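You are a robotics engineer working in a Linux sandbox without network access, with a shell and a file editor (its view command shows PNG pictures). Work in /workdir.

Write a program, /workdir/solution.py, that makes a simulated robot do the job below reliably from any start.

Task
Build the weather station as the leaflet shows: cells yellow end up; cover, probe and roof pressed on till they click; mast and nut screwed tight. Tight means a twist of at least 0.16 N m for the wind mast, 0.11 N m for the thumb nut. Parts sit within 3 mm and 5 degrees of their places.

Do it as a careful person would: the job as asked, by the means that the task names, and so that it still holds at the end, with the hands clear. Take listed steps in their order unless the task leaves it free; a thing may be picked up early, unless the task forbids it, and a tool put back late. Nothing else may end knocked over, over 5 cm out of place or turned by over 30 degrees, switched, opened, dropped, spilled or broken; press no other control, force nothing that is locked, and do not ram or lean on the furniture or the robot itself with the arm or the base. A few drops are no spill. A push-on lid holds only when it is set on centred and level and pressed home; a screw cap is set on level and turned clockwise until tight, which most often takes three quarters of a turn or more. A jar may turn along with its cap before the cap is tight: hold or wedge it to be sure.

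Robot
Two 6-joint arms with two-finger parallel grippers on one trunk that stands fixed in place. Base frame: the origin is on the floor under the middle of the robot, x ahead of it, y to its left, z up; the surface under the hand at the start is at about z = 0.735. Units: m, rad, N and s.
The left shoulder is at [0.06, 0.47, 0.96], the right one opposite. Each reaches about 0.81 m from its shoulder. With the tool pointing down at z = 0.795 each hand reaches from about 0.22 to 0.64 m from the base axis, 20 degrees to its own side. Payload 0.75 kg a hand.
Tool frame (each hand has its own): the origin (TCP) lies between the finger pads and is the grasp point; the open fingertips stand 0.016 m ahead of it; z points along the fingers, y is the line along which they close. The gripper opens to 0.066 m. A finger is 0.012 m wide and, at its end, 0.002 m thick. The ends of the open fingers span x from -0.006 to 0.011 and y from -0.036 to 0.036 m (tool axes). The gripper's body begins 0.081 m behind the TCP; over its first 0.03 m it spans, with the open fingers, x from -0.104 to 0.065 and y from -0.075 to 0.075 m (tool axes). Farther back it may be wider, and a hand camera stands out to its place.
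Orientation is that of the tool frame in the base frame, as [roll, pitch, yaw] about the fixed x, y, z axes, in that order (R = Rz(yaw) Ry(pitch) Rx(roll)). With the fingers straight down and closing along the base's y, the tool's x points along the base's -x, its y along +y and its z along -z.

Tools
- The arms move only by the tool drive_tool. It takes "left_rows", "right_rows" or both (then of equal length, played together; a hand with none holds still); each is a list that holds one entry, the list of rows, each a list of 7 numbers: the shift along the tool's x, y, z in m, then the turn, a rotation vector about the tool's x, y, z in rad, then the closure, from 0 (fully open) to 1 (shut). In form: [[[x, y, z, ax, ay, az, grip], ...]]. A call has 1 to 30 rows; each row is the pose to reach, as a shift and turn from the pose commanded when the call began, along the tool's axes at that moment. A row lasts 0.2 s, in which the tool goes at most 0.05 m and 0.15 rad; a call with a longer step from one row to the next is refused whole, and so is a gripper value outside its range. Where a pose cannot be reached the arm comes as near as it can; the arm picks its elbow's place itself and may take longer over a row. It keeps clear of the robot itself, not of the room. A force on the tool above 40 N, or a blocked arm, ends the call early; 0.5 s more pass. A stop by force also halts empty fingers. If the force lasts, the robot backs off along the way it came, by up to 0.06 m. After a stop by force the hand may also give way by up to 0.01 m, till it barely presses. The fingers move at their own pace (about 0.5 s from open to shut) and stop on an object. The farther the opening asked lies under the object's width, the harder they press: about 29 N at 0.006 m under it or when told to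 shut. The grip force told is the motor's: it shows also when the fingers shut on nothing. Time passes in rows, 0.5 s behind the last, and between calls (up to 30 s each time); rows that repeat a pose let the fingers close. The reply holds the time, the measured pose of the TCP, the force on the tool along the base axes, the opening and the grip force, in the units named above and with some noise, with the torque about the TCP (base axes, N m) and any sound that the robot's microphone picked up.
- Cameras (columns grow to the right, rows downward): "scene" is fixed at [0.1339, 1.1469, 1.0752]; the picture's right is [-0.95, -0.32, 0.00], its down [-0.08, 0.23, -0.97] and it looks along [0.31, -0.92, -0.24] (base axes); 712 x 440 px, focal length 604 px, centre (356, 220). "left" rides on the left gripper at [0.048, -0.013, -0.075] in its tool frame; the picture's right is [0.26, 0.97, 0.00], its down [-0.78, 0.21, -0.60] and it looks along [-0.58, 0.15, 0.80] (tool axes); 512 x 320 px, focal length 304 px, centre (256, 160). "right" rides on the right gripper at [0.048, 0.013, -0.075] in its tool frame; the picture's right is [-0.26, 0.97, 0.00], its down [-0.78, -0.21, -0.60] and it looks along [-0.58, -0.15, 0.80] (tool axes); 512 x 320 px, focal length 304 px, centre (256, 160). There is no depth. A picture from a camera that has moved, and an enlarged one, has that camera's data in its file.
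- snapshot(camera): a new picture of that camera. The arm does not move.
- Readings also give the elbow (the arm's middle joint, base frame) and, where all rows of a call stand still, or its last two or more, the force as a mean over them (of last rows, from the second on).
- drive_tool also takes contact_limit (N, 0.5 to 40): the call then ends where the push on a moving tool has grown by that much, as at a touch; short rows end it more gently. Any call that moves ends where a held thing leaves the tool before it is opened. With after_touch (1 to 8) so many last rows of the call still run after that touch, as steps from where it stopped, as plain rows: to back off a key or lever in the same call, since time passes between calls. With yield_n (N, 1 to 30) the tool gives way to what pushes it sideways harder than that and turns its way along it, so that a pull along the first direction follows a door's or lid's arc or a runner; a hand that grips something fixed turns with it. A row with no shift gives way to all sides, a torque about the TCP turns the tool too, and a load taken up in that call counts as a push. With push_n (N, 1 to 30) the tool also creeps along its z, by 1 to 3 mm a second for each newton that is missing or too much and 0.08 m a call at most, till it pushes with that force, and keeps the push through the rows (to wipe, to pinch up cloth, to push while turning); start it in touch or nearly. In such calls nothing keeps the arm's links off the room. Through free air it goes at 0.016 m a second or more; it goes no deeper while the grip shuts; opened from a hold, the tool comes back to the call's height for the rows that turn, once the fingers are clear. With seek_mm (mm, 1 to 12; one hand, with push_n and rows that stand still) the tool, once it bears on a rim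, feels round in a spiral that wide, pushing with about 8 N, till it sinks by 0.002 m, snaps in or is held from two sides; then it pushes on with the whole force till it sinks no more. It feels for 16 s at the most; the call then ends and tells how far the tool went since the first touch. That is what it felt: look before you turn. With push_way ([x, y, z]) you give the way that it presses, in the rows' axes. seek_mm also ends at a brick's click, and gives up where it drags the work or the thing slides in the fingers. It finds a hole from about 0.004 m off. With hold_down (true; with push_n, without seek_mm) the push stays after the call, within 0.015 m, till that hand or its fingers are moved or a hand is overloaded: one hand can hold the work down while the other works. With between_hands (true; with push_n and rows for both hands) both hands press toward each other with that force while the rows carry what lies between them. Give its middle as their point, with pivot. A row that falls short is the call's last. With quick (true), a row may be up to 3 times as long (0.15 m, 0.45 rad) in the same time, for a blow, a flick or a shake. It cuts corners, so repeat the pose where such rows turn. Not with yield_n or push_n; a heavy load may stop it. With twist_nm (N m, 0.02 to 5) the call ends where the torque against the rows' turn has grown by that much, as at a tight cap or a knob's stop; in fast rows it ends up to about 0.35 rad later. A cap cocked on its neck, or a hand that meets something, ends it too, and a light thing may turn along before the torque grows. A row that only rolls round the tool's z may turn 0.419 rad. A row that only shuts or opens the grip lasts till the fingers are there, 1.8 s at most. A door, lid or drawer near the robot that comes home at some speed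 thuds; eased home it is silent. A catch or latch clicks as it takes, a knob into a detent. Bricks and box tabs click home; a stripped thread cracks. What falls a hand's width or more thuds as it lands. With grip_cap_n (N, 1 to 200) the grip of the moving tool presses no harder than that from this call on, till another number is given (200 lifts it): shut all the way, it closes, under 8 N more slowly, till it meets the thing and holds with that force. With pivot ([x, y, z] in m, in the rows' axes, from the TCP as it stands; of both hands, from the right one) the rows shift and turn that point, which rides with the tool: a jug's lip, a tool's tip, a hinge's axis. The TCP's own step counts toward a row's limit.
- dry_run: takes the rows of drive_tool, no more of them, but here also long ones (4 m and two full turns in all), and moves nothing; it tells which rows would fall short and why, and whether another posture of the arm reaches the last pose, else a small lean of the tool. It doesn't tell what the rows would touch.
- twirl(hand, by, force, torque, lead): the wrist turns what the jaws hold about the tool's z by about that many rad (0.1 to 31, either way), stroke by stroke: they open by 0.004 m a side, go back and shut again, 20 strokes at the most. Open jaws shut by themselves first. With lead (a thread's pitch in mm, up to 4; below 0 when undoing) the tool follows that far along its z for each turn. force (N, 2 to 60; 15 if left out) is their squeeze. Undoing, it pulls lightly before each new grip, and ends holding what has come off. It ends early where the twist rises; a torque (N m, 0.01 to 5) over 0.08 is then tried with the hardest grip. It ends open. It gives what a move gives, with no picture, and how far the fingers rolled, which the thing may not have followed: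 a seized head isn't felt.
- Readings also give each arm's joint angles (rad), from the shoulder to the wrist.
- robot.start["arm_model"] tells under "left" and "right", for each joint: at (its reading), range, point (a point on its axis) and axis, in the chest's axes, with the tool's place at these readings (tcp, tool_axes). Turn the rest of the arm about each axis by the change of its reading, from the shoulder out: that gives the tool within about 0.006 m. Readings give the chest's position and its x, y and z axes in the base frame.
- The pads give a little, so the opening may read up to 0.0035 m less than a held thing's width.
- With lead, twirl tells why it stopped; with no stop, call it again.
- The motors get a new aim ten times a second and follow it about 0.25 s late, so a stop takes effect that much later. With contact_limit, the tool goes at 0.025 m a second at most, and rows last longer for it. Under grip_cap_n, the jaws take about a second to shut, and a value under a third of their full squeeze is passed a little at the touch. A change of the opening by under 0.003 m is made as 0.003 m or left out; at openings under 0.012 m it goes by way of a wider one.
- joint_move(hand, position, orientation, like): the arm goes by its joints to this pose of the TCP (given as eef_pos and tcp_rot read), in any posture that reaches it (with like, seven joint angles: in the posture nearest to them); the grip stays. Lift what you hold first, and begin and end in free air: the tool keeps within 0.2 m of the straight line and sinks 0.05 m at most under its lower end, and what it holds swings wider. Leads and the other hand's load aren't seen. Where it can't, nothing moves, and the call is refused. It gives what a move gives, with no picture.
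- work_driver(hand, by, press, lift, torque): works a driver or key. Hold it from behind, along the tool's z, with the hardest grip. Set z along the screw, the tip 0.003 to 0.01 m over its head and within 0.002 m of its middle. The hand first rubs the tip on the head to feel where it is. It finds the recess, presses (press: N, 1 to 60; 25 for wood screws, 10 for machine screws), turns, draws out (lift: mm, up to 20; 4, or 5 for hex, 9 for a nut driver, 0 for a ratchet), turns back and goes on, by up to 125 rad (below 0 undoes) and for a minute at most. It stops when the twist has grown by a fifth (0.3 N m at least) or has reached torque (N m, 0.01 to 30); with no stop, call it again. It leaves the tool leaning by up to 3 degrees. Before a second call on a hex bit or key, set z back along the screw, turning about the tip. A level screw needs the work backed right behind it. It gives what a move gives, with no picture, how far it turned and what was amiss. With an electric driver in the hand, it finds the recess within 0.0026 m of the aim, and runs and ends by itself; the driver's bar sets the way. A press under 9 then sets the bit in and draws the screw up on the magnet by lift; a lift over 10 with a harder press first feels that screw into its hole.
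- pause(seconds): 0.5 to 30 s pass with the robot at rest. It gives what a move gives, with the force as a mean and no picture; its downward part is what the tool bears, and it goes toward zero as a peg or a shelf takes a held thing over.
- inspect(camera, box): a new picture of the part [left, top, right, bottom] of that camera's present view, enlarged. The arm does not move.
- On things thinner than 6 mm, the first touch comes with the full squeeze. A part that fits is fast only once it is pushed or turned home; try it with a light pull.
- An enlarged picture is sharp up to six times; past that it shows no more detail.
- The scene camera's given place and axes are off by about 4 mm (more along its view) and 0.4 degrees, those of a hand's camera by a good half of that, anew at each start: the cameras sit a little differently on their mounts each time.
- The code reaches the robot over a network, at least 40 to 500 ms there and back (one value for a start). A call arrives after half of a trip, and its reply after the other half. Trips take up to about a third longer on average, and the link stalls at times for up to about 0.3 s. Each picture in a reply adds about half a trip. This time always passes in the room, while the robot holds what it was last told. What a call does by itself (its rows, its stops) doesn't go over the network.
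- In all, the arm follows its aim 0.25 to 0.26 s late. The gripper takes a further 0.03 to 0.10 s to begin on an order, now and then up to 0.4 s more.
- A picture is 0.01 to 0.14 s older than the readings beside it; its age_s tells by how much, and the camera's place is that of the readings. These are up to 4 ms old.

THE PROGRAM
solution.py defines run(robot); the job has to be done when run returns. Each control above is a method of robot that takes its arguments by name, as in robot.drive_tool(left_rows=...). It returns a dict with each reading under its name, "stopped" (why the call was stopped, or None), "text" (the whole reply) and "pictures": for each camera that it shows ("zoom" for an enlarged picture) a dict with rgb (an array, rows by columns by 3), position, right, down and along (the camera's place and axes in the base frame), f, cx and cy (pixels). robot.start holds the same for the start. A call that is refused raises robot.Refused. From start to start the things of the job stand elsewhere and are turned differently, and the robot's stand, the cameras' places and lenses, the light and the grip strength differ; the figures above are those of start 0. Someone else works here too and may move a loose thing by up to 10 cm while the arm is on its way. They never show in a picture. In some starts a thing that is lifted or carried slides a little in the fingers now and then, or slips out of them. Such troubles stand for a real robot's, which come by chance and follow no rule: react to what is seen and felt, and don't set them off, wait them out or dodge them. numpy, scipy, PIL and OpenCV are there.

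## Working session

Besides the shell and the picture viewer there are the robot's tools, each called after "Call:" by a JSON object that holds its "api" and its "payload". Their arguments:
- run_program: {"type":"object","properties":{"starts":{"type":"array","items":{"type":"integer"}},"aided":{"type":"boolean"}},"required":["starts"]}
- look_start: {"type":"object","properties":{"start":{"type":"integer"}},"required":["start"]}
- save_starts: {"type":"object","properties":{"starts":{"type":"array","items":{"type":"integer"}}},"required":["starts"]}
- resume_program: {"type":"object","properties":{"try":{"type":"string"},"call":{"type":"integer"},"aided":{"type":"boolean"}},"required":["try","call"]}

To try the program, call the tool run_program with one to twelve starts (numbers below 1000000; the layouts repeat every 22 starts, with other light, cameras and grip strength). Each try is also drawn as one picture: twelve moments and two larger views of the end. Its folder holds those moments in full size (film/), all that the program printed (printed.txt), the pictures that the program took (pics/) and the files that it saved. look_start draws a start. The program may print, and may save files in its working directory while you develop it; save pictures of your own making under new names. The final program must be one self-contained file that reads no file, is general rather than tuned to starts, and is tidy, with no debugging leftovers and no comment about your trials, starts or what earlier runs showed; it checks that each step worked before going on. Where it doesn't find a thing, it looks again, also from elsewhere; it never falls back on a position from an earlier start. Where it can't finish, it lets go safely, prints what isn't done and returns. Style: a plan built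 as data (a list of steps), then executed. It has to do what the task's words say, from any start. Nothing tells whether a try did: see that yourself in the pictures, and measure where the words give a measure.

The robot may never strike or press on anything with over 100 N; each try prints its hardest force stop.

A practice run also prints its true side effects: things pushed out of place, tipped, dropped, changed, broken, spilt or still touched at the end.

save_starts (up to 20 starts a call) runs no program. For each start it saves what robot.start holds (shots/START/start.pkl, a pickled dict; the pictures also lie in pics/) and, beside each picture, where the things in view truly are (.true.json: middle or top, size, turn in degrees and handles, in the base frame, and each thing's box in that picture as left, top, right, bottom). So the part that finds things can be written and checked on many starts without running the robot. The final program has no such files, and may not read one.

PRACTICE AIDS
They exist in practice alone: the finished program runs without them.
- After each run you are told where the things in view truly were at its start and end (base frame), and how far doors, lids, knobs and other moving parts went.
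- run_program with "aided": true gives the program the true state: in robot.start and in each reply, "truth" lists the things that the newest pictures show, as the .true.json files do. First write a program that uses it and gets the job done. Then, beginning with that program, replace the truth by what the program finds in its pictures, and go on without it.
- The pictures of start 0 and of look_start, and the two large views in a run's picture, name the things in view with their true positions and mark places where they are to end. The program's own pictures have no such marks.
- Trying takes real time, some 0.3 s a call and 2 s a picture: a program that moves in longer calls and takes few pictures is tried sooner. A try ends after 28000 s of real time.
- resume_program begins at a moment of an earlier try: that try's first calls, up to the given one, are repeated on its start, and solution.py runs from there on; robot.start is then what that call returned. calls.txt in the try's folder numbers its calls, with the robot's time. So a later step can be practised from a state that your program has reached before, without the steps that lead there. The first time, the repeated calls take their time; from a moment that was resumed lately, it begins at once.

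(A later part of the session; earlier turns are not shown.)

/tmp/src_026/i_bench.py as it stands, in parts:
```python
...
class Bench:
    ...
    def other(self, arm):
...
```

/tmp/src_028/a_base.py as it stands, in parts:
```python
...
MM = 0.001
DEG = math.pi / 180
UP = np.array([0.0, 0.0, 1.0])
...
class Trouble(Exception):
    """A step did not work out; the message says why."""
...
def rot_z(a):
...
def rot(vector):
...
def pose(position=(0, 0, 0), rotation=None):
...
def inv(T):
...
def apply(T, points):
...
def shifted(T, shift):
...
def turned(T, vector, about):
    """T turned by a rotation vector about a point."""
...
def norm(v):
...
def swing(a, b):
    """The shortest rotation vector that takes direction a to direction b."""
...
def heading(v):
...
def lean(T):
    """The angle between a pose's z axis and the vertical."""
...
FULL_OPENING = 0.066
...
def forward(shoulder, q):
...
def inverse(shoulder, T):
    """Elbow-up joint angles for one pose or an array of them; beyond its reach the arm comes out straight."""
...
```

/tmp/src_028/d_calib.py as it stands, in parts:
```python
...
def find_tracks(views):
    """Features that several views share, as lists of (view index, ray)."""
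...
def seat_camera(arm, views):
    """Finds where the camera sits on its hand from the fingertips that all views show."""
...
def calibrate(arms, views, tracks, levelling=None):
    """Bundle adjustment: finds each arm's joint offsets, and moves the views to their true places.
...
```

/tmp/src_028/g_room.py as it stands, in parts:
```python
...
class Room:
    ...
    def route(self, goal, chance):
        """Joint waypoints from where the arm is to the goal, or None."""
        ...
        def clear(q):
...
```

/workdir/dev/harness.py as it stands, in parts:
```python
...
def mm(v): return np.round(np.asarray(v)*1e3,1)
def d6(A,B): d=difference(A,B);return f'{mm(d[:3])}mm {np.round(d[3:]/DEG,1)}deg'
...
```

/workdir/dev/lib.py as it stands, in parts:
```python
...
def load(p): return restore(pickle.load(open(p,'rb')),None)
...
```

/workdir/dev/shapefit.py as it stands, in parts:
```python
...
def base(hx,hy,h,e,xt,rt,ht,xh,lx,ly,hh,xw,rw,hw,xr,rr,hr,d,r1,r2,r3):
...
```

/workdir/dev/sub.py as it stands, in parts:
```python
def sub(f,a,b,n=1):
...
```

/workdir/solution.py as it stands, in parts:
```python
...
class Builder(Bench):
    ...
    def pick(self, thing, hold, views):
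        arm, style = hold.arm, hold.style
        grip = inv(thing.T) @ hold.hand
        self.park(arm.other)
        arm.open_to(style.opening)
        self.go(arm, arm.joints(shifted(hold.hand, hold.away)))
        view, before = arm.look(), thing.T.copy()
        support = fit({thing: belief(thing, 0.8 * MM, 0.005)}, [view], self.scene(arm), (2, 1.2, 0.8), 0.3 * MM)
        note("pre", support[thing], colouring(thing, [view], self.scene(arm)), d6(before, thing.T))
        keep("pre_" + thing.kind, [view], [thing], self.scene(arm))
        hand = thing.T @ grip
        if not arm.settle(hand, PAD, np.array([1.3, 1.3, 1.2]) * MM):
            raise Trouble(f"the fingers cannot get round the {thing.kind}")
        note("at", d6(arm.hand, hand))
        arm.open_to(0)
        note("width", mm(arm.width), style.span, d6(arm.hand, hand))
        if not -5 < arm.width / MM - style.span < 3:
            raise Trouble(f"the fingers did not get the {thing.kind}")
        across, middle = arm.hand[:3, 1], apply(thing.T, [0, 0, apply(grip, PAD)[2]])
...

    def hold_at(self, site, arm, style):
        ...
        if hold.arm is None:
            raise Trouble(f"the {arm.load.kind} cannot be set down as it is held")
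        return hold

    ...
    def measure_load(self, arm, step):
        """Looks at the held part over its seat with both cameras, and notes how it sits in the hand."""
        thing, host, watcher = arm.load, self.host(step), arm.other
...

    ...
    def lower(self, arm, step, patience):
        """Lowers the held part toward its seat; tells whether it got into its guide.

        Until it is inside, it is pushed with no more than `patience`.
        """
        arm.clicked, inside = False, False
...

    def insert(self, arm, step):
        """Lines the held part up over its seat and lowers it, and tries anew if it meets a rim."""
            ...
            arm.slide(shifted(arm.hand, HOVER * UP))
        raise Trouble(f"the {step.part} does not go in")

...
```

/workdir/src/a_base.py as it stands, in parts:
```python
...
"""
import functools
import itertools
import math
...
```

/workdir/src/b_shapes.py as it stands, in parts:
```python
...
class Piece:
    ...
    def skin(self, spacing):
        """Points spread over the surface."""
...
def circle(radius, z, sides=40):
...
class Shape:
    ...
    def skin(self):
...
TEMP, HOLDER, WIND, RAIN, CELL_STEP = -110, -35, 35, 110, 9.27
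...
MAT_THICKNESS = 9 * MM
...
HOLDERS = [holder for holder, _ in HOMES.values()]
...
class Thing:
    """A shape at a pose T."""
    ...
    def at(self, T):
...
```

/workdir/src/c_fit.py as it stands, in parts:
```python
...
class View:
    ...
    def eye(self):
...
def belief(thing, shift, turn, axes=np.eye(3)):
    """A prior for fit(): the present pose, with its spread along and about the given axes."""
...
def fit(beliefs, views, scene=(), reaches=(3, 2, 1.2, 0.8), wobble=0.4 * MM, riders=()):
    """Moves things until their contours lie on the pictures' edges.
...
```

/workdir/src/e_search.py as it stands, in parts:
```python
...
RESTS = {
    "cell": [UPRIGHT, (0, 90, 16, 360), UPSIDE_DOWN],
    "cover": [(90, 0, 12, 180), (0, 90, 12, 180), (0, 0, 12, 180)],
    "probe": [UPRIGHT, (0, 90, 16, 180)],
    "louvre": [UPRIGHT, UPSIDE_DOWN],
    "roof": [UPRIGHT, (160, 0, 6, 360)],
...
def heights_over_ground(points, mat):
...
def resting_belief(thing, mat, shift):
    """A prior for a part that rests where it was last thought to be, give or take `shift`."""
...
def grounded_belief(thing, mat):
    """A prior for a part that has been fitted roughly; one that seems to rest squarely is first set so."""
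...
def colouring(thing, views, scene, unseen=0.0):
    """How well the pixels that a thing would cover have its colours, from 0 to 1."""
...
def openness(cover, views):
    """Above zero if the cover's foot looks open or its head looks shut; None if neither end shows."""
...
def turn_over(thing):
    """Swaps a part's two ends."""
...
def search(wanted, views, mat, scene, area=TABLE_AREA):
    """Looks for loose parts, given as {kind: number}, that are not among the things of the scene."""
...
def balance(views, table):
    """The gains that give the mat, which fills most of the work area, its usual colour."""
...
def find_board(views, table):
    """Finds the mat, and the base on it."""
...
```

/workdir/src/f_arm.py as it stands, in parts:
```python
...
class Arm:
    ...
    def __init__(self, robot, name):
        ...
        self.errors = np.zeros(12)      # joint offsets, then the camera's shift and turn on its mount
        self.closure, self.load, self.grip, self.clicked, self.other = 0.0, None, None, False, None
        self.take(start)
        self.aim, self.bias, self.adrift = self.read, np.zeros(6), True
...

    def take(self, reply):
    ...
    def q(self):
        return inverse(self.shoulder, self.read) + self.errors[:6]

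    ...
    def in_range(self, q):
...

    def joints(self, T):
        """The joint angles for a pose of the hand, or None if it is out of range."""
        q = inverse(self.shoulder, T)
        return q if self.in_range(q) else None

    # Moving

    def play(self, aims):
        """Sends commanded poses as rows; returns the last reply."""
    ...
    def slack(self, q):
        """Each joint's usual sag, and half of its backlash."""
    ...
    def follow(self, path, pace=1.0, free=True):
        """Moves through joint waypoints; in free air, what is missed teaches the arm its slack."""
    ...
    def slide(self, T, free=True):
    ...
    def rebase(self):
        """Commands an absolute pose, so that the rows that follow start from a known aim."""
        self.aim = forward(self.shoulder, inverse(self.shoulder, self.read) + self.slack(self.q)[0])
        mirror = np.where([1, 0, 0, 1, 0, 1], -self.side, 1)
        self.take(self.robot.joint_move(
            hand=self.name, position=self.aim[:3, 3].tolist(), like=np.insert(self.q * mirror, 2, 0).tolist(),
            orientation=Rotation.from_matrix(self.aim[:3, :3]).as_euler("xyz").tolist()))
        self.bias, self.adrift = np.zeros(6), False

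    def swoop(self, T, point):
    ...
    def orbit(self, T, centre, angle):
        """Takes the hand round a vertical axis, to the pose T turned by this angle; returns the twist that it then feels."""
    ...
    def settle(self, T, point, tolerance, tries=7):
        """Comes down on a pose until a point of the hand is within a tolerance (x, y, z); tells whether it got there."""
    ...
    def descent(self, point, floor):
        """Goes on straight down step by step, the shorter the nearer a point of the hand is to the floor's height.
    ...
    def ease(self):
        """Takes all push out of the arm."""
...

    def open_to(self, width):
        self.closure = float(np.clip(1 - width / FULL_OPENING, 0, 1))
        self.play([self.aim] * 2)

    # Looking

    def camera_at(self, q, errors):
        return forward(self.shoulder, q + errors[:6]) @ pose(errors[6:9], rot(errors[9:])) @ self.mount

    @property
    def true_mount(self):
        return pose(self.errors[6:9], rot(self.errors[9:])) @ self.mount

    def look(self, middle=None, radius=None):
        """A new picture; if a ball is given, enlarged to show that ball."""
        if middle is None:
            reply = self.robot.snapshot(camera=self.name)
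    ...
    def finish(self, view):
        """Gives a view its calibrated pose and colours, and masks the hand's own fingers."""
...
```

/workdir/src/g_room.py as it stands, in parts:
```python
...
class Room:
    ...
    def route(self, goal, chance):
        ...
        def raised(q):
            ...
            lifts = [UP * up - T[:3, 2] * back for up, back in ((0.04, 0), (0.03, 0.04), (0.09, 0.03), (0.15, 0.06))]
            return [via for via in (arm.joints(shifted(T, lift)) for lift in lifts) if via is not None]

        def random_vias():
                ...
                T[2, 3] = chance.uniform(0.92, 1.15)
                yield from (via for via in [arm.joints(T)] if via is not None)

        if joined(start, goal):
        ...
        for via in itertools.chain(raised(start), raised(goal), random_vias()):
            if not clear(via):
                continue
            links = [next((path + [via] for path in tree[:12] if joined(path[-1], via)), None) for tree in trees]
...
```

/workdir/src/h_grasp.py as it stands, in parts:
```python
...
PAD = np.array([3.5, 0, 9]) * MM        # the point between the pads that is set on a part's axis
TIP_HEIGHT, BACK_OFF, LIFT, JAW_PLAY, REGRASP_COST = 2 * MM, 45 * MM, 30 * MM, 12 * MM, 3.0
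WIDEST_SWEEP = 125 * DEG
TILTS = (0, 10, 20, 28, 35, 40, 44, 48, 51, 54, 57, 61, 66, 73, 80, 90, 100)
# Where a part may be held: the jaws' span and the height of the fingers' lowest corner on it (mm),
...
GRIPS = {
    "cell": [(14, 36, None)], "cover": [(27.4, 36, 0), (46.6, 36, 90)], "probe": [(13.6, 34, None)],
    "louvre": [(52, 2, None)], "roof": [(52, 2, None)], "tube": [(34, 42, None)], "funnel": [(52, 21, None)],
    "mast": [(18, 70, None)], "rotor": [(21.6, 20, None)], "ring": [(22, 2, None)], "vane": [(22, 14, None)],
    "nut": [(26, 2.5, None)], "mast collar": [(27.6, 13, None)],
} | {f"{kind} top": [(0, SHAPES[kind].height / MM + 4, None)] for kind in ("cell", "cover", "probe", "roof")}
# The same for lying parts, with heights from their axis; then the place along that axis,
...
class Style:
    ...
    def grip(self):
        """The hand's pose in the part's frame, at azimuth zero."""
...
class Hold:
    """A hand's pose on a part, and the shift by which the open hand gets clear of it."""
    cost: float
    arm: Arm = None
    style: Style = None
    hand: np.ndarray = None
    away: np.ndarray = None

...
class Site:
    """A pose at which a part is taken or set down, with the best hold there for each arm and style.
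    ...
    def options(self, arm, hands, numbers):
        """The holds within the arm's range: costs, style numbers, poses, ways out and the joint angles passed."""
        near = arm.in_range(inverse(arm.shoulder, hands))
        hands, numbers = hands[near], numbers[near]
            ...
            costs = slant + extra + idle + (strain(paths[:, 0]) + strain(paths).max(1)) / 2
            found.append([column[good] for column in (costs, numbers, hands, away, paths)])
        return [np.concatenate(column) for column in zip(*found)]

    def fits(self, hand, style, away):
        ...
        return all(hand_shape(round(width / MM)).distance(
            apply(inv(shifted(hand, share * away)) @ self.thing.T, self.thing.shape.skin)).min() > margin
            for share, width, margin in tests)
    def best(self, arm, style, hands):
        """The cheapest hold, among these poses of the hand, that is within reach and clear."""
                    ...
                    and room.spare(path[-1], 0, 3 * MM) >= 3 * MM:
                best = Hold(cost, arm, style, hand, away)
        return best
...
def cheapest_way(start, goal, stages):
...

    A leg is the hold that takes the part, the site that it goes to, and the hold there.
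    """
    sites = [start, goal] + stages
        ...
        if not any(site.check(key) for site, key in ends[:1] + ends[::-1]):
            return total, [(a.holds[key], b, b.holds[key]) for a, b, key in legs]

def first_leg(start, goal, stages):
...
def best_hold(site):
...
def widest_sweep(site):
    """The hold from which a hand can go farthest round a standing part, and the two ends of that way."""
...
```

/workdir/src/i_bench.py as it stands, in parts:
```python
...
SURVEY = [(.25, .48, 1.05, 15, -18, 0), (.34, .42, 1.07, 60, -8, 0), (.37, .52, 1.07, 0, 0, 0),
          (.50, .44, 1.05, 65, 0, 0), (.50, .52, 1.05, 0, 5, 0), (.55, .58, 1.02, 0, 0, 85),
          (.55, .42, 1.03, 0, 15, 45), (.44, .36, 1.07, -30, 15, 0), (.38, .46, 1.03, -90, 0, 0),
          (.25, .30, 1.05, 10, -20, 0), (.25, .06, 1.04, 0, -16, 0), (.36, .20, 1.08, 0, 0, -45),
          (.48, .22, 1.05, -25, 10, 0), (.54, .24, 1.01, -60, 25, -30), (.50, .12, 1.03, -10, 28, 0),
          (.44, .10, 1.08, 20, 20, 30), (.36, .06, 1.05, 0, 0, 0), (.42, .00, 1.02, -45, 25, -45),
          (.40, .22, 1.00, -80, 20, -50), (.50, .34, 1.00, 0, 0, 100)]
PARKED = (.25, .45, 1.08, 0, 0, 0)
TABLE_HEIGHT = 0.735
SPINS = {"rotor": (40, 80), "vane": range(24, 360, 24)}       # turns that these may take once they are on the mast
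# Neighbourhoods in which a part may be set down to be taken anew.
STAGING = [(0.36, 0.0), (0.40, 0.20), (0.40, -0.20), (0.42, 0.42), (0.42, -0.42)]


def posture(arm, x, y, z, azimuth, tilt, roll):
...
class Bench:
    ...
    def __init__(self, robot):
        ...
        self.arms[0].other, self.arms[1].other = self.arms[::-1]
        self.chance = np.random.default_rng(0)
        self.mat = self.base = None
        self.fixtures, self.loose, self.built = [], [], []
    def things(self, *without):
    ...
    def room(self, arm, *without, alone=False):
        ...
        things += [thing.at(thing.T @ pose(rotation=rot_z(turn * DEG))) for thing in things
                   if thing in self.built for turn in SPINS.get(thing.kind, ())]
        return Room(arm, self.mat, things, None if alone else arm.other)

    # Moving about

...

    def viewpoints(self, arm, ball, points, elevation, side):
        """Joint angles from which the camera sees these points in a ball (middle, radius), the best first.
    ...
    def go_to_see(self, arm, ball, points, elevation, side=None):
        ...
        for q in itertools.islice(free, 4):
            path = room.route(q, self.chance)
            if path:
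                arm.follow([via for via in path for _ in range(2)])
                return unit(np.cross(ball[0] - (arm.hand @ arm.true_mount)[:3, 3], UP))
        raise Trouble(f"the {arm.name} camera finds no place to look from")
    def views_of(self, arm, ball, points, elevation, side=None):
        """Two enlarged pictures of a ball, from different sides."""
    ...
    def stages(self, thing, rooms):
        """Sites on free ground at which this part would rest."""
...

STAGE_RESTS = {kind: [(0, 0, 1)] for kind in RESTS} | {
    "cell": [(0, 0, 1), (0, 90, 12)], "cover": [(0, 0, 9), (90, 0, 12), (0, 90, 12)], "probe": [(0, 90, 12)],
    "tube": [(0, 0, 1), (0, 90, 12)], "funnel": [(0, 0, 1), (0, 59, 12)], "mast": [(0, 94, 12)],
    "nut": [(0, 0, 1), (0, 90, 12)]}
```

View /workdir/pics/a.png

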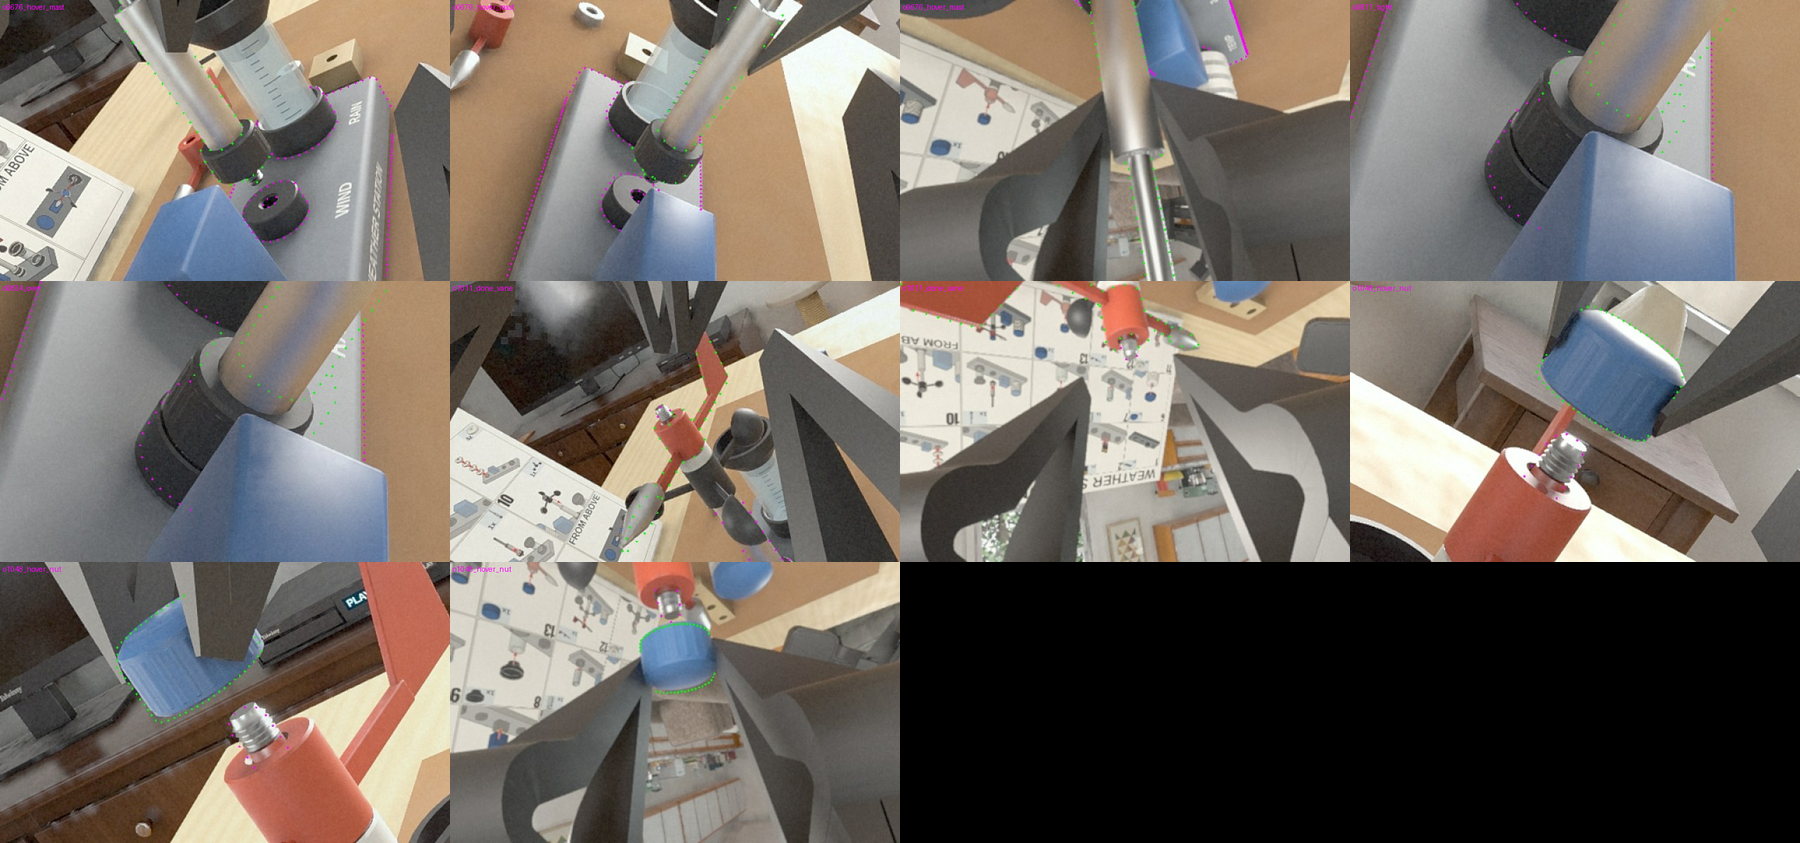

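```bash
cd /workdir && for r in 014 015 016 017 018 019 020 021 022 023 024 025 026 028; do grep -h "^examine\|^pre\|^measure\|^after\|^openness" runs/${r}_start3/log.txt 2>/dev/null | python3 -c "
import sys,re
out=[]
for l in sys.stdin:
    w=l.split()[0]
    if w=='examine': out.append('\n'+l.split()[1])
    m=re.findall(r'\((\d\.\d\d)\d*, (\d+)\)',l)
    c=re.search(r'\) (\d\.\d\d) ',l) if w in('examine','pre') else None
    out.append(w[0]+':'+','.join(a+'/'+b for a,b in m)+(' c'+c.group(1) if c else '')+(l.strip()[9:] if w=='openness' else ''))
print(' '.join(out),end='')
"; done
```

```text
cell e:0.93/140 c0.80 p:0.85/65 c0.72
cell e:0.93/139 c0.81 p:0.86/66 c0.73 m:0.86/103,0.84/62 a:0.91/65 
cell e:0.91/137 c0.80 p:0.85/65 c0.61 m:0.83/85,0.95/77 a:0.93/61o:0.26 
cover e:0.86/144 c0.94 p:0.95/64 c0.96 o:-0.09 
cover e:0.75/126 c0.88 p:0.78/41 c0.77 m:0.57/66,0.48/28
probe e:0.97/85 c0.96 p: c0.92m:0.86/71,0.79/38m:0.81/100,0.78/40 a: 
louvre e:0.85/185 c0.80 p:0.98/94 c0.91 m:0.83/209,0.95/78 a:0.98/177
louvre e: c0.71 p: c0.86 m:0.84/189,0.95/61 a:0.93/95 
louvre e: c0.78 p:0.95/111 c0.86 m:0.84/186,0.94/52 a:0.94/119 
louvre e:0.93/202 c0.77 p: c0.87 m:0.79/181,0.88/30 a:0.92/118 
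roof e: c0.94 p:0.98/88 c0.96 m:0.82/166,0.76/13 a:0.89/130 
tube e: c0.92 p: c0.87 m:0.76/101,0.80/63 a:0.79/50 
funnel e:0.72/117 c0.84 p:0.92/82 c0.65 m:0.56/105,0.77/52 a:0.71/91 
mast e:0.81/109 c0.73 p:0.86/38 c0.00m:0.80/103,0.70/121
mast e: c0.71 p:0.83/41 c0.00 m:0.90/37,0.82/62
mast e:0.82/103 c0.70 p: c0.00 m:0.77/106
mast e:0.83/104 c0.71 p:0.87/42 c0.00 m:0.90/111,0.77/139 a:0.81/91 
rotor e:0.82/147 c0.66 p:0.82/66 c0.73 m:0.75/172,0.90/49 m:0.78/176,0.87/51 a:0.69/72 
ring e:0.83/198 c0.65 p:0.84/84 c0.81 m:0.58/139,0.93/59 a:0.69/120 
vane e:0.74/94 c0.96 p:0.81/40 c0.95 m:0.70/126,0.94/32 a:0.73/79 
nut e:0.81/141 c0.79 p:0.77/68 c0.90 m:0.83/152,0.96/26 m:0.84/157,0.96/30 m:0.85/157,0.89/25 m:0.88/164,0.92/25
```

```bash
cd /workdir && cat > /tmp/edit1.py <<'EOF'
exec(open('dev/sub.py').read())
sub('a','import functools\n','import collections\nimport functools\n')
# arm
sub('f','''        self.closure, self.load, self.grip, self.clicked, self.other = 0.0, None, None, False, None
''','''        self.closure, self.clicked, self.other = 0.0, False, None
        self.load = self.grip = self.engaged = None     # the held part, its pose in the hand, and the Hold in use
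''')
sub('f','''    def joints(self, T):
        """The joint angles for a pose of the hand, or None if it is out of range."""
        q = inverse(self.shoulder, T)
        return q if self.in_range(q) else None
''','''    def joints(self, T):
        return inverse(self.shoulder, T)
''')
sub('f','''        self.aim = forward(self.shoulder, inverse(self.shoulder, self.read) + self.slack(self.q)[0])
        mirror = np.where([1, 0, 0, 1, 0, 1], -self.side, 1)
        self.take(self.robot.joint_move(
            hand=self.name, position=self.aim[:3, 3].tolist(), like=np.insert(self.q * mirror, 2, 0).tolist(),
            orientation=Rotation.from_matrix(self.aim[:3, :3]).as_euler("xyz").tolist()))
        self.bias, self.adrift = np.zeros(6), False
''','''        aim = forward(self.shoulder, self.joints(self.read) + self.slack(self.q)[0])
        mirror = np.where([1, 0, 0, 1, 0, 1], -self.side, 1)
        self.take(self.robot.joint_move(
            hand=self.name, position=aim[:3, 3].tolist(), like=np.insert(self.q * mirror, 2, 0).tolist(),
            orientation=Rotation.from_matrix(aim[:3, :3]).as_euler("xyz").tolist()))
        self.aim, self.bias, self.adrift = aim, np.zeros(6), False
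''')
s=open('src/f_arm.py').read()
head,tail=s.split('    # Moving\n')
tail=tail.replace('inverse(self.shoulder, ','self.joints(')
head=head.replace('return inverse(self.shoulder, self.read) + self.errors[:6]','return self.joints(self.read) + self.errors[:6]')
open('src/f_arm.py','w').write(head+'    # Moving\n'+tail)
sub('f','''    def open_to(self, width):
        self.closure = float(np.clip(1 - width / FULL_OPENING, 0, 1))
        self.play([self.aim] * 2)
''','''    def open_to(self, width):
        self.closure = float(np.clip(1 - width / FULL_OPENING, 0, 1))
        self.play([self.aim] * 2)

    @property
    def grips(self):
        """Whether the fingers stand as wide as the part that they are meant to hold."""
        return -5 < self.width / MM - self.engaged.style.span < 3

    def let_go(self):
        """Opens the fingers, and draws the hand clear."""
        hold, self.engaged = self.engaged, None
        self.hold(None)
        self.open_to(hold.style.opening)
        self.slide(self.hand @ pose(hold.away))
''')
# room
sub('g','''            return [via for via in (arm.joints(shifted(T, lift)) for lift in lifts) if via is not None]
''','''            return [arm.joints(shifted(T, lift)) for lift in lifts]
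''')
sub('g','''                yield from (via for via in [arm.joints(T)] if via is not None)
''','''                yield arm.joints(T)
''')
sub('g','''            if not clear(via):
''','''            if not (arm.in_range(via) and clear(via)):
''')
# grasp
sub('h','''    """A hand's pose on a part, and the shift by which the open hand gets clear of it."""
    cost: float
    arm: Arm = None
    style: Style = None
    hand: np.ndarray = None
''','''    """A hand's pose in a part's frame, and the shift along its own axes by which it gets clear of the part."""
    cost: float
    arm: Arm = None
    style: Style = None
    grip: np.ndarray = None
''')
sub('h','''            found.append([column[good] for column in (costs, numbers, hands, away, paths)])
''','''            away = np.einsum("ni,nij->nj", away, last[:, :3, :3])
            found.append([column[good] for column in (costs, numbers, hands, away, paths)])
''')
sub('h','apply(inv(shifted(hand, share * away)) @ self.thing.T','apply(inv(hand @ pose(share * away)) @ self.thing.T')
sub('h','best = Hold(cost, arm, style, hand, away)','best = Hold(cost, arm, style, inv(self.thing.T) @ hand, away)')
sub('h','''    A leg is the hold that takes the part, the site that it goes to, and the hold there.
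''','''    A leg is the hold that takes the part, and the site that it goes to.
''')
sub('h','return total, [(a.holds[key], b, b.holds[key]) for a, b, key in legs]','return total, [(a.holds[key], b) for a, b, key in legs]')
s=open('src/h_grasp.py').read().replace('inverse(arm.shoulder, ','arm.joints(');open('src/h_grasp.py','w').write(s)
# bench
s=open('src/i_bench.py').read()
a=s.index('    # Moving about');b=s.index('    def viewpoints')
s=s[:a]+'''    def rooms(self, thing):
        """For each arm, what it has to keep clear of when it handles this part."""
        return {arm: self.room(arm, thing, alone=True) for arm in self.arms}

    # Moving about

    def try_going(self, arm, q):
        """Takes an arm round all that is known to these joint angles; tells whether there was a way."""
        path = self.room(arm).route(q, self.chance) if self.base else [q]
        if path:
            arm.follow([via for via in path for _ in range(2)], 0.7 if arm.load else 1.0)
        return bool(path)

    def go(self, arm, q):
        if not (self.try_going(arm, q) or self.park(arm.other) and self.try_going(arm, q)):
            raise Trouble(f"the {arm.name} arm finds no free way")

    def park(self, arm):
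        """Takes an empty hand out of the way; tells whether it is there."""
        q = posture(arm, *PARKED)
        parked = not arm.load and (np.abs(arm.q - q).max() < 0.1 or self.try_going(arm, q))
        if parked and arm.adrift:
            arm.rebase()
        return parked

    # Looking

    def survey(self):
        """Each hand in turn takes pictures of its half of the table, from other places each time."""
        views = []
        for arm in self.arms:
            self.park(arm.other)
            self.park(arm)
            arm.open_to(FULL_OPENING)
            for place in np.array(SURVEY):
                q = posture(arm, *place + self.chance.uniform(-1, 1, 6) * JITTER * self.surveyed)
                if self.try_going(arm, q if arm.in_range(q) else posture(arm, *place)):
                    views.append(arm.look())
        self.surveyed = True
        return views

    def get_bearings(self, views):
        """Calibrates the arms, and finds the mat and the base."""
        for arm in self.arms:
            own = [view for view in views if view.arm is arm]
            seat_camera(arm, own)
            arm.gain[:] = balance(own, TABLE_HEIGHT)
            for view in own:
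                arm.finish(view)
        tracks = find_tracks(views)
        calibrate(self.arms, views, tracks)
        mat, _ = find_board(views, TABLE_HEIGHT)
        levelling = turned(np.eye(4), swing(mat.T[:3, 2], UP), mat.T[:3, 3])
        calibrate(self.arms, views, tracks, shifted(levelling, UP * (TABLE_HEIGHT + MAT_THICKNESS - mat.T[2, 3])))
        self.mat, self.base = find_board(views, TABLE_HEIGHT)
        self.fixtures = [Thing(kind, self.mat.T) for kind in HOLDERS + ["leaflet"]]

    def take_stock(self, wanted):
        """Finds the loose parts, given as a count by kind; if any is missing, it looks a second time."""
        views = self.survey()
        if self.base is None:
            self.get_bearings(views)
        self.loose = search(wanted, views, self.mat, self.things(*self.loose))
        missing = wanted - collections.Counter(thing.kind for thing in self.loose)
        if missing:
            self.loose += search(missing, views + self.survey(), self.mat, self.things())
        note("stock", len(self.loose), dict(missing), [(t.kind, round(t.rating, 2)) for t in self.loose if t.rating < 0.5])

'''+s[b:]
s=s.replace('inverse(arm.shoulder, ','arm.joints(')
open('src/i_bench.py','w').write(s)
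sub('i','PARKED = (.25, .45, 1.08, 0, 0, 0)\n','PARKED, JITTER = (.25, .45, 1.08, 0, 0, 0), np.array([0.03, 0.03, 0.005, 15, 4, 15])\n')
sub('i','''SPINS = {"rotor": (40, 80), "vane": range(24, 360, 24)}       # turns that these may take once they are on the mast
''','''SPINS = {"rotor": range(12, 120, 12), "vane": range(12, 360, 12)}      # turns that these may take on the mast
''')
sub('i','for turn in SPINS.get(thing.kind, ())]','for turn in SPINS.get(thing.kind, ())[1::2]]')
sub('i','''        self.chance = np.random.default_rng(0)
''','''        self.chance, self.surveyed = np.random.default_rng(0), False
''')
sub('i','''            path = room.route(q, self.chance)
            if path:
                arm.follow([via for via in path for _ in range(2)])
                return''','''            if self.try_going(arm, q):
                return''')
sub('i','''

STAGE_RESTS = {kind: [(0, 0, 1)] for kind in RESTS} | {
    "cell": [(0, 0, 1), (0, 90, 12)], "cover": [(0, 0, 9), (90, 0, 12), (0, 90, 12)], "probe": [(0, 90, 12)],
    "tube": [(0, 0, 1), (0, 90, 12)], "funnel": [(0, 0, 1), (0, 59, 12)], "mast": [(0, 94, 12)],
    "nut": [(0, 0, 1), (0, 90, 12)]}
''','')
sub('i','''# Neighbourhoods in which a part may be set down to be taken anew.
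STAGING = [(0.36, 0.0), (0.40, 0.20), (0.40, -0.20), (0.42, 0.42), (0.42, -0.42)]
''','''# Neighbourhoods in which a part may be set down to be taken anew, and how: tip about x and y, number of yaws.
STAGING = [(0.36, 0.0), (0.40, 0.20), (0.40, -0.20), (0.42, 0.42), (0.42, -0.42)]
STAGE_RESTS = {kind: [(0, 0, 1)] for kind in RESTS} | {
    "cell": [(0, 0, 1), (0, 90, 12)], "cover": [(0, 0, 9), (90, 0, 12), (0, 90, 12)], "probe": [(0, 90, 12)],
    "tube": [(0, 0, 1), (0, 90, 12)], "funnel": [(0, 0, 1), (0, 59, 12)], "mast": [(0, 94, 12)],
    "nut": [(0, 0, 1), (0, 90, 12)]}
''')
EOF
python3 /tmp/edit1.py && cat > src/j_plan.py <<'EOF'


# ------------------------------------------------------------------ the plan

@dataclass(frozen=True)
class Step:
    """A part goes on or into its host, down a guide of `travel` mm to `place` (mm, in the host's frame).

    The fingers that hold it push with up to `force`.  A part that `clicks` is pressed until it does.
    A screw has `twists`: where it is held, and the twist in N m up to which it is turned there.
    """
    part: str
    host: str
    place: tuple
    travel: float
    force: float = 9.0
    clicks: bool = False
    twists: tuple = ()


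PLAN = [
    Step("cell", "base", (HOLDER - CELL_STEP, 0, 26.5), 33.5, force=14),
    Step("cell", "base", (HOLDER + CELL_STEP, 0, 26.5), 33.5, force=14),
    Step("cover", "base", (HOLDER, 0, 26), 50, force=20, clicks=True),
    Step("probe", "base", (TEMP, 0, 27.5), 10, force=20, clicks=True),
    Step("louvre", "probe", (0, 0, 10), 62),
    Step("louvre", "probe", (0, 0, 23), 49),
    Step("louvre", "probe", (0, 0, 36), 36),
    Step("louvre", "probe", (0, 0, 49), 23),
    Step("roof", "probe", (0, 0, 63.5), 8.5, force=20, clicks=True),
    Step("tube", "base", (RAIN, 0, 26), 17.5),
    Step("funnel", "tube", (0, 0, 60.5), 9.5),
    Step("mast", "base", (WIND, 0, 27.5), 10, twists=(("mast", 0.075), ("mast collar", 0.18))),
    Step("rotor", "mast", (0, 0, 98.5), 71.5),
    Step("ring", "mast", (0, 0, 129), 41),
    Step("vane", "mast", (0, 0, 137.3), 32.7),
    Step("nut", "mast", (0, 0, 160), 10, twists=(("nut", 0.13),)),
]
HOSTS = {step.part: step.host for step in PLAN}
EOF
cat > src/k_build.py <<'EOF'


# ------------------------------------------------------------------ building

HOVER, FIRST_TURN, PITCH, MOST_TURNS, MOST_STROKES = 12 * MM, 45 * DEG, 1.25 * MM, 7, 32
TOP_PUSH, SEATED, SQUARE, ROUNDS = 32.0, 2.3 * MM, 4.5 * DEG, 9


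def note(*_):
    pass


def keep(*_):
    pass


def sample(thing, count=40):
    return apply(thing.T, thing.shape.skin[::max(1, len(thing.shape.skin) // count)])


def credit(thing, support, views, scene):
    """How well the pictures bear out a fitted part, from 0 to 1."""
    share, count = support
    return share * min(count / 12, 1) * colouring(thing, views, scene, unseen=1.0)


class Builder(Bench):
    """Takes the parts, puts them in their places and checks them there."""

    def __init__(self, robot):
        super().__init__(robot)
        self.mishaps = Trouble, robot.Refused
        self.placed, self.fast = None, False    # this step's part once it is on, and whether it has clicked or is tight
        self.upset, self.stale = False, True    # whether the hands have to be freed, and the parts to be found anew

    def host(self, step):
        return next(thing for thing in [self.base] + self.built if thing.kind == step.host)

    def seat(self, step, height=0.0, turn=0.0):
        return self.host(step).T @ pose(np.array(step.place) * MM + height * UP, rot_z(turn))

    def offset(self, step, thing):
        """Where a part's foot is, seen from its seat."""
        return apply(inv(self.seat(step)), thing.T[:3, 3])

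    def squared(self, step, thing, height):
        """The pose nearest to a part's own in which it stands straight, so far over its seat."""
        axes = self.seat(step)[:3, :3]
        turn = heading(axes.T @ rot(swing(thing.T[:3, 2], axes[:, 2])) @ thing.T[:3, 0])
        return self.seat(step, height, math.pi * round(turn / math.pi) if thing.kind == "cover" else turn)

    # Measuring

    def close_views(self, ball, points, elevation, side=None):
        """Two pictures by the nearer hand's camera, and all that may show in them."""
        arm = min(self.arms, key=lambda arm: norm(ball[0] - arm.shoulder))
        self.park(arm.other)
        return self.views_of(arm, ball, points, elevation, side), self.scene(arm)

    def examine(self, thing):
        """Fits a loose part to new close pictures."""
        side = thing.T[:3, 2] if thing.kind in ("cover", "tube") and lean(thing.T) > 0.5 else None
        views, scene = self.close_views((thing.middle, thing.shape.radius + 12 * MM), sample(thing), 38 * DEG, side)
        before = thing.T.copy()
        fit({thing: resting_belief(thing, self.mat, 4 * MM)}, views, scene, (6, 4, 2.5, 1.5))
        support = fit({thing: grounded_belief(thing, self.mat)}, views, scene, (2, 1.2, 0.8, 0.5))[thing]
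        note("examine", thing.kind, support, credit(thing, support, views, scene), d6(before, thing.T), mm(thing.middle), lean(thing.T) / DEG)
        keep("look_" + thing.kind, views, [thing], scene)
        if credit(thing, support, views, scene) < 0.25:
            raise Trouble(f"the {thing.kind} is not where it was")
        if thing.kind == "cover":
            note("openness", openness(thing, views))
            if (openness(thing, views) or 0) < 0:
                turn_over(thing)

    def track(self, step, views, scene):
        """Follows the base, which may slide, and the step's host, which may lean."""
        host, settled = self.host(step), [thing for thing in self.built if thing is not self.placed]
        before, hb = self.base.T.copy(), host.T.copy()
        prior = belief(self.base, (1.5 * MM, 1.5 * MM, 0.5 * MM), (0.002, 0.002, 0.006))
        support = fit({self.base: prior}, views, scene, (5, 3, 2, 1.2), MM, settled)[self.base]
        if host is not self.base:
            fit({host: belief(host, (MM, MM, 0.5 * MM), 0.008)}, views, scene, (3, 2, 1.2), MM, self.riders(host))
        note("  track", support, "base", d6(before, self.base.T), "host", d6(hb, host.T))
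        if support[0] < 0.35:
            raise Trouble("the station is not where it was")

    def riders(self, host):
        return [thing for thing in self.built if thing is not self.placed and host.kind in ("base", HOSTS[thing.kind])]

    def measure_load(self, step, arm):
        """Looks at the held part over its seat with both cameras, and notes how it sits in the hand."""
        thing, host, watcher = arm.load, self.host(step), arm.other
        entry, top = self.seat(step, step.travel * MM)[:3, 3], apply(thing.T, [0, 0, min(thing.shape.height, 0.08)])
        radius = max(norm(top - entry) / 2 + 16 * MM, min(thing.shape.radius, 0.05) + 8 * MM)
        points = np.vstack([sample(thing, 30), entry + circle(12 * MM, 0, 12)])
        views = self.views_of(watcher, ((entry + top) / 2 - UP * 8 * MM, radius), points, 20 * DEG) + [arm.look()]
        scene, before, trials = self.scene(watcher), thing.T, []
        self.track(step, views, scene)
        for slip in np.array([0, -7, 7]) * MM:
            thing.T = shifted(before, slip * UP)
            prior = belief(thing, 3 * MM, (0.05, 0.15, 0.05), arm.hand[:3, :3])
            _, count = fit({thing: prior}, views, scene, (7, 5, 3, 2, 1.2), MM)[thing]
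            trials.append((count * (0.93 if slip else 1), slip, thing.T))
        thing.T = max(trials)[2]
        beliefs = {host: belief(host, 0.5 * MM, 0.002), thing: belief(thing, MM, 0.02)}
        support = fit(beliefs, views, scene, (2, 1.2, 0.8, 0.5), MM, self.riders(host))
        note("measure", support[thing], credit(thing, support[thing], views, scene), support[host], [t[0] for t in trials], "in hand", d6(inv(arm.hand) @ before, inv(arm.hand) @ thing.T), "open", thing.kind == "cover" and openness(thing, views))
        keep("hover_" + thing.kind, views, [thing, host], scene)
        if credit(thing, support[thing], views, scene) < 0.2:
            thing.T = before
            raise Trouble(f"the {thing.kind} does not show in the fingers as it should")
        arm.hold(thing)

    def check(self, step):
        """Looks at the part that has been put on; returns how high it stands over its seat, or None if it is askew."""
        thing, span = self.placed, step.travel * MM + self.placed.shape.height
        ball = self.seat(step, span / 2)[:3, 3], max(span / 2, thing.shape.radius) + 14 * MM
        thing.T = self.squared(step, thing, 0.0)
        views, scene = self.close_views(ball, sample(thing), 24 * DEG)
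        self.track(step, views, scene)
        starts = [pose((0, 0, height * MM)) for height in np.arange(0, step.travel + 6, 6)]
        starts += [pose(rotation=rot_z(turn * DEG)) for turn in SPINS.get(thing.kind, ())]
        home, trials = self.squared(step, thing, 0.0), []
        for number, start in enumerate(starts):
            thing.T = home @ start
            prior = belief(thing, (1.5 * MM, 1.5 * MM, 3 * MM), (0.03, 0.03, 0.2))
            support = fit({thing: prior}, views, scene, (6, 4, 2.5, 1.5, 1, 0.7), 0.5 * MM)[thing]
            trials.append((credit(thing, support, views, scene) * (0.93 if number else 1), number, thing.T))
        worth, _, thing.T = max(trials)
        offset, tilt = self.offset(step, thing), lean(inv(home) @ thing.T)
        note("check", thing.kind, worth, np.array([t[0] for t in trials[:8]]), mm(offset), tilt / DEG)
        keep("done_" + thing.kind, views, [thing, self.host(step)], scene)
        if worth < 0.22:
            self.built.remove(thing)
            self.placed = None
            raise Trouble(f"the {thing.kind} is not in its place")
        if tilt > SQUARE or norm(offset[:2]) > 3 * MM:
            return None
        thing.T = self.squared(step, thing, offset[2] if offset[2] > SEATED else 0.0)
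        return offset[2]

    # Carrying

    def reach(self, thing, hold):
        """Brings the open fingers round a part, or the shut ones over it; returns the hand's pose there."""
        arm = hold.arm
        self.park(arm.other)
        arm.open_to(hold.style.opening)
        self.go(arm, arm.joints(thing.T @ hold.grip @ pose(hold.away)))
        if hold.style.span:
            views, scene, before = [arm.look()], self.scene(arm), thing.T.copy()
            support = fit({thing: belief(thing, 0.8 * MM, 0.005)}, views, scene, (2, 1.2, 0.8), 0.3 * MM)[thing]
            note("pre", support, credit(thing, support, views, scene), d6(before, thing.T))
            keep("pre_" + thing.kind, views, [thing], scene)
            if thing is not self.placed and credit(thing, support, views, scene) < 0.2:
                raise Trouble(f"the {thing.kind} is not where it was")
        arm.engaged = hold
        if not arm.settle(thing.T @ hold.grip, PAD, np.array([1.3, 1.3, 1.2]) * MM):
            raise Trouble(f"the fingers cannot get at the {thing.kind}")
        return thing.T @ hold.grip

    def shut_on(self, thing, arm):
        arm.open_to(0)
        if not arm.grips:
            note("width", mm(arm.width))
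            raise Trouble(f"the fingers did not get the {thing.kind}")

    def pick(self, thing, hold, rise):
        arm = hold.arm
        hand = self.reach(thing, hold)
        self.shut_on(thing, arm)
        note("shut", mm(arm.width), hold.style.span, d6(arm.hand, hand))
        if thing is self.placed:
            self.loose.append(self.built.pop())
            self.placed = None
        across, middle = arm.hand[:3, 1], apply(thing.T, [0, 0, apply(hold.grip, PAD)[2]])
        thing.T = shifted(thing.T, across * (across @ (arm.hand[:3, 3] - middle)))
        arm.hold(thing)
        arm.slide(shifted(arm.hand, UP * rise))

    def carry(self, arm, sites):
        """Takes the held part over the site that suits its hand best; returns the hand's pose at that site."""
        turns = [pose(rotation=rot_z(turn * DEG)) for turn in range(0, 360, 180 if arm.load.kind == "cover" else 5)]
        holds = [(site.best(arm, arm.engaged.style, site.thing.T @ turns @ inv(arm.grip)), site) for site in sites]
        hold, site = min(holds, key=lambda pair: pair[0].cost, default=(Hold(math.inf), None))
        if hold.arm is None:
            raise Trouble(f"the {arm.load.kind} cannot be set down as it is held")
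        hand, arm.engaged = site.thing.T @ hold.grip, hold
        self.go(arm, arm.joints(shifted(hand, UP * site.rise)))
        return hand

    def set_down(self, arm, sites):
        hand = self.carry(arm, sites)
        hand = shifted(hand, -UP * heights_over_ground(apply(hand @ arm.grip, arm.load.shape.points), self.mat).min())
        if arm.settle(shifted(hand, 5 * MM * UP), PAD, 3 * MM):
            for _, push in itertools.islice(arm.descent(PAD, apply(hand, PAD)[2]), 12):
                if push > 2 or arm.hand[2, 3] < hand[2, 3] - 2 * MM:
                    break
        note("down", d6(arm.hand, hand))
        arm.let_go()

    def fetch(self, step):
        """Brings the step's part over its seat, taking it anew on the way if it has to; returns the arm that holds it."""
        candidates = [self.placed] if self.placed else [thing for thing in self.loose if thing.kind == step.part]
        if not candidates:
            raise Trouble(f"the {step.part} is nowhere to be seen")
        thing, top = min(candidates, key=lambda thing: norm(self.offset(step, thing))), step.travel * MM + HOVER
        for _ in range(4):
            if not self.placed:
                self.examine(thing)
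            rooms, rise = self.rooms(thing), max(top - self.offset(step, thing)[2], HOVER) if self.placed else LIFT
            goal = Site(thing.at(self.seat(step)), rooms, top, FIRST_TURN * bool(step.twists), spins=True)
            hold, site = first_leg(Site(thing, rooms, rise), goal, lambda: self.stages(thing, rooms))
            note("hold", hold.arm.name, hold.style.tilt / DEG, hold.style, hold.cost, "direct" if site is goal else site.thing.T[:3, 3])
            self.pick(thing, hold, rise)
            if site is goal:
                self.carry(hold.arm, [goal])
                return hold.arm
            self.set_down(hold.arm, [site])
        raise Trouble(f"no hand gets a useful hold on the {step.part}")

    # Fitting together

    def lower(self, step, arm, patience):
        """Lowers the held part toward its seat; tells whether it got into its guide.

        Until it is inside, it is pushed with no more than `patience`.
        """
        arm.clicked, inside = False, False
        for reply, push in itertools.islice(arm.descent(arm.grip[:3, 3], self.seat(step)[2, 3]), 60):
            height = self.offset(step, arm.load)[2]
            inside = height < (step.travel - 2.5) * MM or arm.clicked
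            home = arm.clicked if step.clicks else inside and push > 2 if step.twists else push and height < 1.8 * MM
            if home or reply["stopped"] or push > (step.force if inside else patience) or height < -3 * MM:
                break
        note("lowered", inside, arm.clicked, mm(self.offset(step, arm.load)))
        if not inside:
            keep("blocked_" + step.part, [arm.other.look(arm.load.T[:3, 3], 0.03)], [arm.load, self.host(step)], self.scene(arm.other))
        arm.ease()
        if not arm.grips:
            raise Trouble(f"the {step.part} has left the fingers")
        return inside

    def put_on(self, step):
        """Lines the part up over its seat and lowers it, anew if it meets a rim; a screw gets its first turn."""
        arm = self.fetch(step)
        for patience in step.force * np.array([0.5, 0.5, 0.75, 1]):
            self.measure_load(step, arm)
            hand = self.squared(step, arm.load, (step.travel + 3) * MM) @ inv(arm.grip)
            aligned = arm.settle(hand, arm.grip[:3, 3], np.array([0.7, 0.7, 2]) * MM)
            note("aligned", aligned, mm(self.offset(step, arm.load)))
            if aligned and self.lower(step, arm, patience):
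                break
            arm.slide(shifted(arm.hand, HOVER * UP))
        else:
            raise Trouble(f"the {step.part} does not go in")
        if step.twists:
            arm.orbit(shifted(arm.hand, -2 * MM * UP), self.seat(step)[:3, 3], -FIRST_TURN)
            arm.ease()
        self.leave_on(arm)
        self.fast = step.clicks and arm.clicked

    def leave_on(self, arm):
        self.placed, self.fast = arm.load, False
        self.loose.remove(arm.load)
        self.built.append(arm.load)
        arm.let_go()

    def press(self, step):
        """Presses the part home with shut fingers on its top; tells whether it clicked."""
        thing = self.placed
        hold = best_hold(Site(thing, self.rooms(thing), spot=f"{thing.kind} top"))
        note("press", hold.arm.name, hold.style.tilt / DEG, hold.cost)
        arm, touch = hold.arm, apply(self.reach(thing, hold), PAD)[2] - TOP_GAP * MM
        floor, arm.clicked = touch - self.offset(step, thing)[2] - 6 * MM, False
        for reply, push in itertools.islice(arm.descent(PAD, touch), 60):
            if arm.clicked or reply["stopped"] or push > TOP_PUSH or apply(arm.hand, PAD)[2] < floor:
                break
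        arm.ease()
        arm.let_go()
        return arm.clicked

    def wind(self, step, spot, twist):
        """Turns the screw clockwise, stroke by stroke, until it resists with this twist."""
        thing, height = self.placed, max(self.offset(step, self.placed)[2], 0)
        hold, back, forth = widest_sweep(Site(thing.at(self.squared(step, thing, 0.0)), self.rooms(thing), spot=spot))
        note("wind", spot, hold.arm.name, hold.style.tilt / DEG, back / DEG, forth / DEG)
        thing.T = self.squared(step, thing, height)
        arm, hand, twists = hold.arm, self.reach(thing, hold), []
        axis, share = apply(hand, PAD), (back - forth) / (2 * math.pi)
        idle = [arm.orbit(hand, axis, end) for end in (back, forth) * 3][1::2]
        note("  idle", np.array(idle))
        for stroke in range(min(math.ceil(MOST_TURNS / share), MOST_STROKES)):
            now = shifted(hand, -UP * min(stroke * share * PITCH, height))
            arm.orbit(now, axis, back)
            self.shut_on(thing, arm)
            twists.append(arm.orbit(shifted(now, -1.5 * MM * UP), axis, forth) - np.mean(idle))
            note("  stroke", twists[-1], mm(apply(arm.hand, PAD) - axis), arm.torque, arm.force @ rot_z(arm.q[0]), mm(arm.width))
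            arm.open_to(hold.style.opening)
            if len(twists) >= 3 and np.median(twists[-3:]) > twist and twists[-1] > twist:
                break
        arm.orbit(now, axis, 0.0)
        arm.let_go()
        thing.T = self.squared(step, thing, 0.0)
        if np.median(twists[-3:]) < twist:
            raise Trouble(f"the {thing.kind} does not come tight")

    # Seeing a step through

    def free_hands(self, step):
        """Sets down what is still held, and takes both hands out of the way."""
        for arm in self.arms:
            if arm.engaged:
                arm.open_to(FULL_OPENING * (1 - arm.closure))
            over_seat = arm.load and norm(self.offset(step, arm.load)[:2]) < 20 * MM
            if arm.load and arm.grips:
                if over_seat:
                    arm.slide(shifted(arm.hand, UP * max(step.travel * MM + HOVER - self.offset(step, arm.load)[2], 3 * MM)))
                self.park(arm.other)
                self.set_down(arm, self.stages(arm.load, {arm: self.room(arm, alone=True)}))
            elif over_seat:
                self.leave_on(arm)
            elif arm.engaged:
                arm.let_go()
        if not all([self.park(arm) for arm in self.arms * 2][2:]):
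            raise Trouble("the hands find no way out")
        self.upset = False

    def advance(self, step):
        """Does what the step needs next; tells whether it is seen to be done."""
        if self.upset:
            self.free_hands(step)
        if not self.placed:
            if self.stale:
                self.take_stock(collections.Counter(s.part for s in PLAN) - collections.Counter(t.kind for t in self.built))
                self.stale = False
            self.put_on(step)
        height = self.check(step)
        if height is None:
            self.put_on(step)
        elif step.twists and (height > SEATED or not self.fast):
            for spot, twist in step.twists:
                self.wind(step, spot, twist)
            self.fast = True
        elif height < SEATED and (self.fast or not step.clicks):
            return True
        elif f"{step.part} top" in GRIPS:
            self.fast |= self.press(step)
        else:
            self.put_on(step)
        return False

    def carry_out(self, step):
        """Works at a step until it is done, starting afresh after a mishap; tells whether that worked."""
        self.placed, self.fast = None, False
        for _ in range(ROUNDS):
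            try:
                if self.advance(step):
                    return True
            except self.mishaps as mishap:
                print(f"{step.part}: {mishap}")
                note("TROUBLE", step.part, mishap)
                self.upset = self.stale = True
        return False

    def withdraw(self, step):
        for _ in range(3):
            try:
                return self.free_hands(step)
            except self.mishaps as mishap:
                print(f"withdrawing: {mishap}")


def run(robot):
    builder = Builder(robot)
    left = list(itertools.dropwhile(builder.carry_out, PLAN))
    builder.withdraw((left or PLAN)[0])
    print("Not done: " + ", ".join(step.part for step in left) if left else "The weather station is built.")
EOF
python3 - <<'EOF'
exec(open('dev/sub.py').read())
sub('h','''WIDEST_SWEEP = 125 * DEG
''','''WIDEST_SWEEP, TOP_GAP = 125 * DEG, 4
''')
sub('h','SHAPES[kind].height / MM + 4, None','SHAPES[kind].height / MM + TOP_GAP, None')
EOF
cat dev/sheet.py | head -12; grep -n "\.hand\b" src/h_grasp.py
```

```text
import numpy as np,cv2
from PIL import Image
def sheet(ims,name,cols=4,size=(384,240),labels=None,gamma=1):
    a=[]
    for i,x in enumerate(ims):
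        x=cv2.resize((255*(x/255.)**gamma).astype(np.uint8),size,interpolation=cv2.INTER_AREA if size[0]<x.shape[1] else cv2.INTER_CUBIC)
        if labels: cv2.putText(x,str(labels[i]),(2,12),0,.45,(255,0,255),1)
        a.append(x)
    while len(a)%cols:a.append(a[0]*0)
    Image.fromarray(np.vstack([np.hstack(a[i:i+cols]) for i in range(0,len(a),cols)])).save(name)
```

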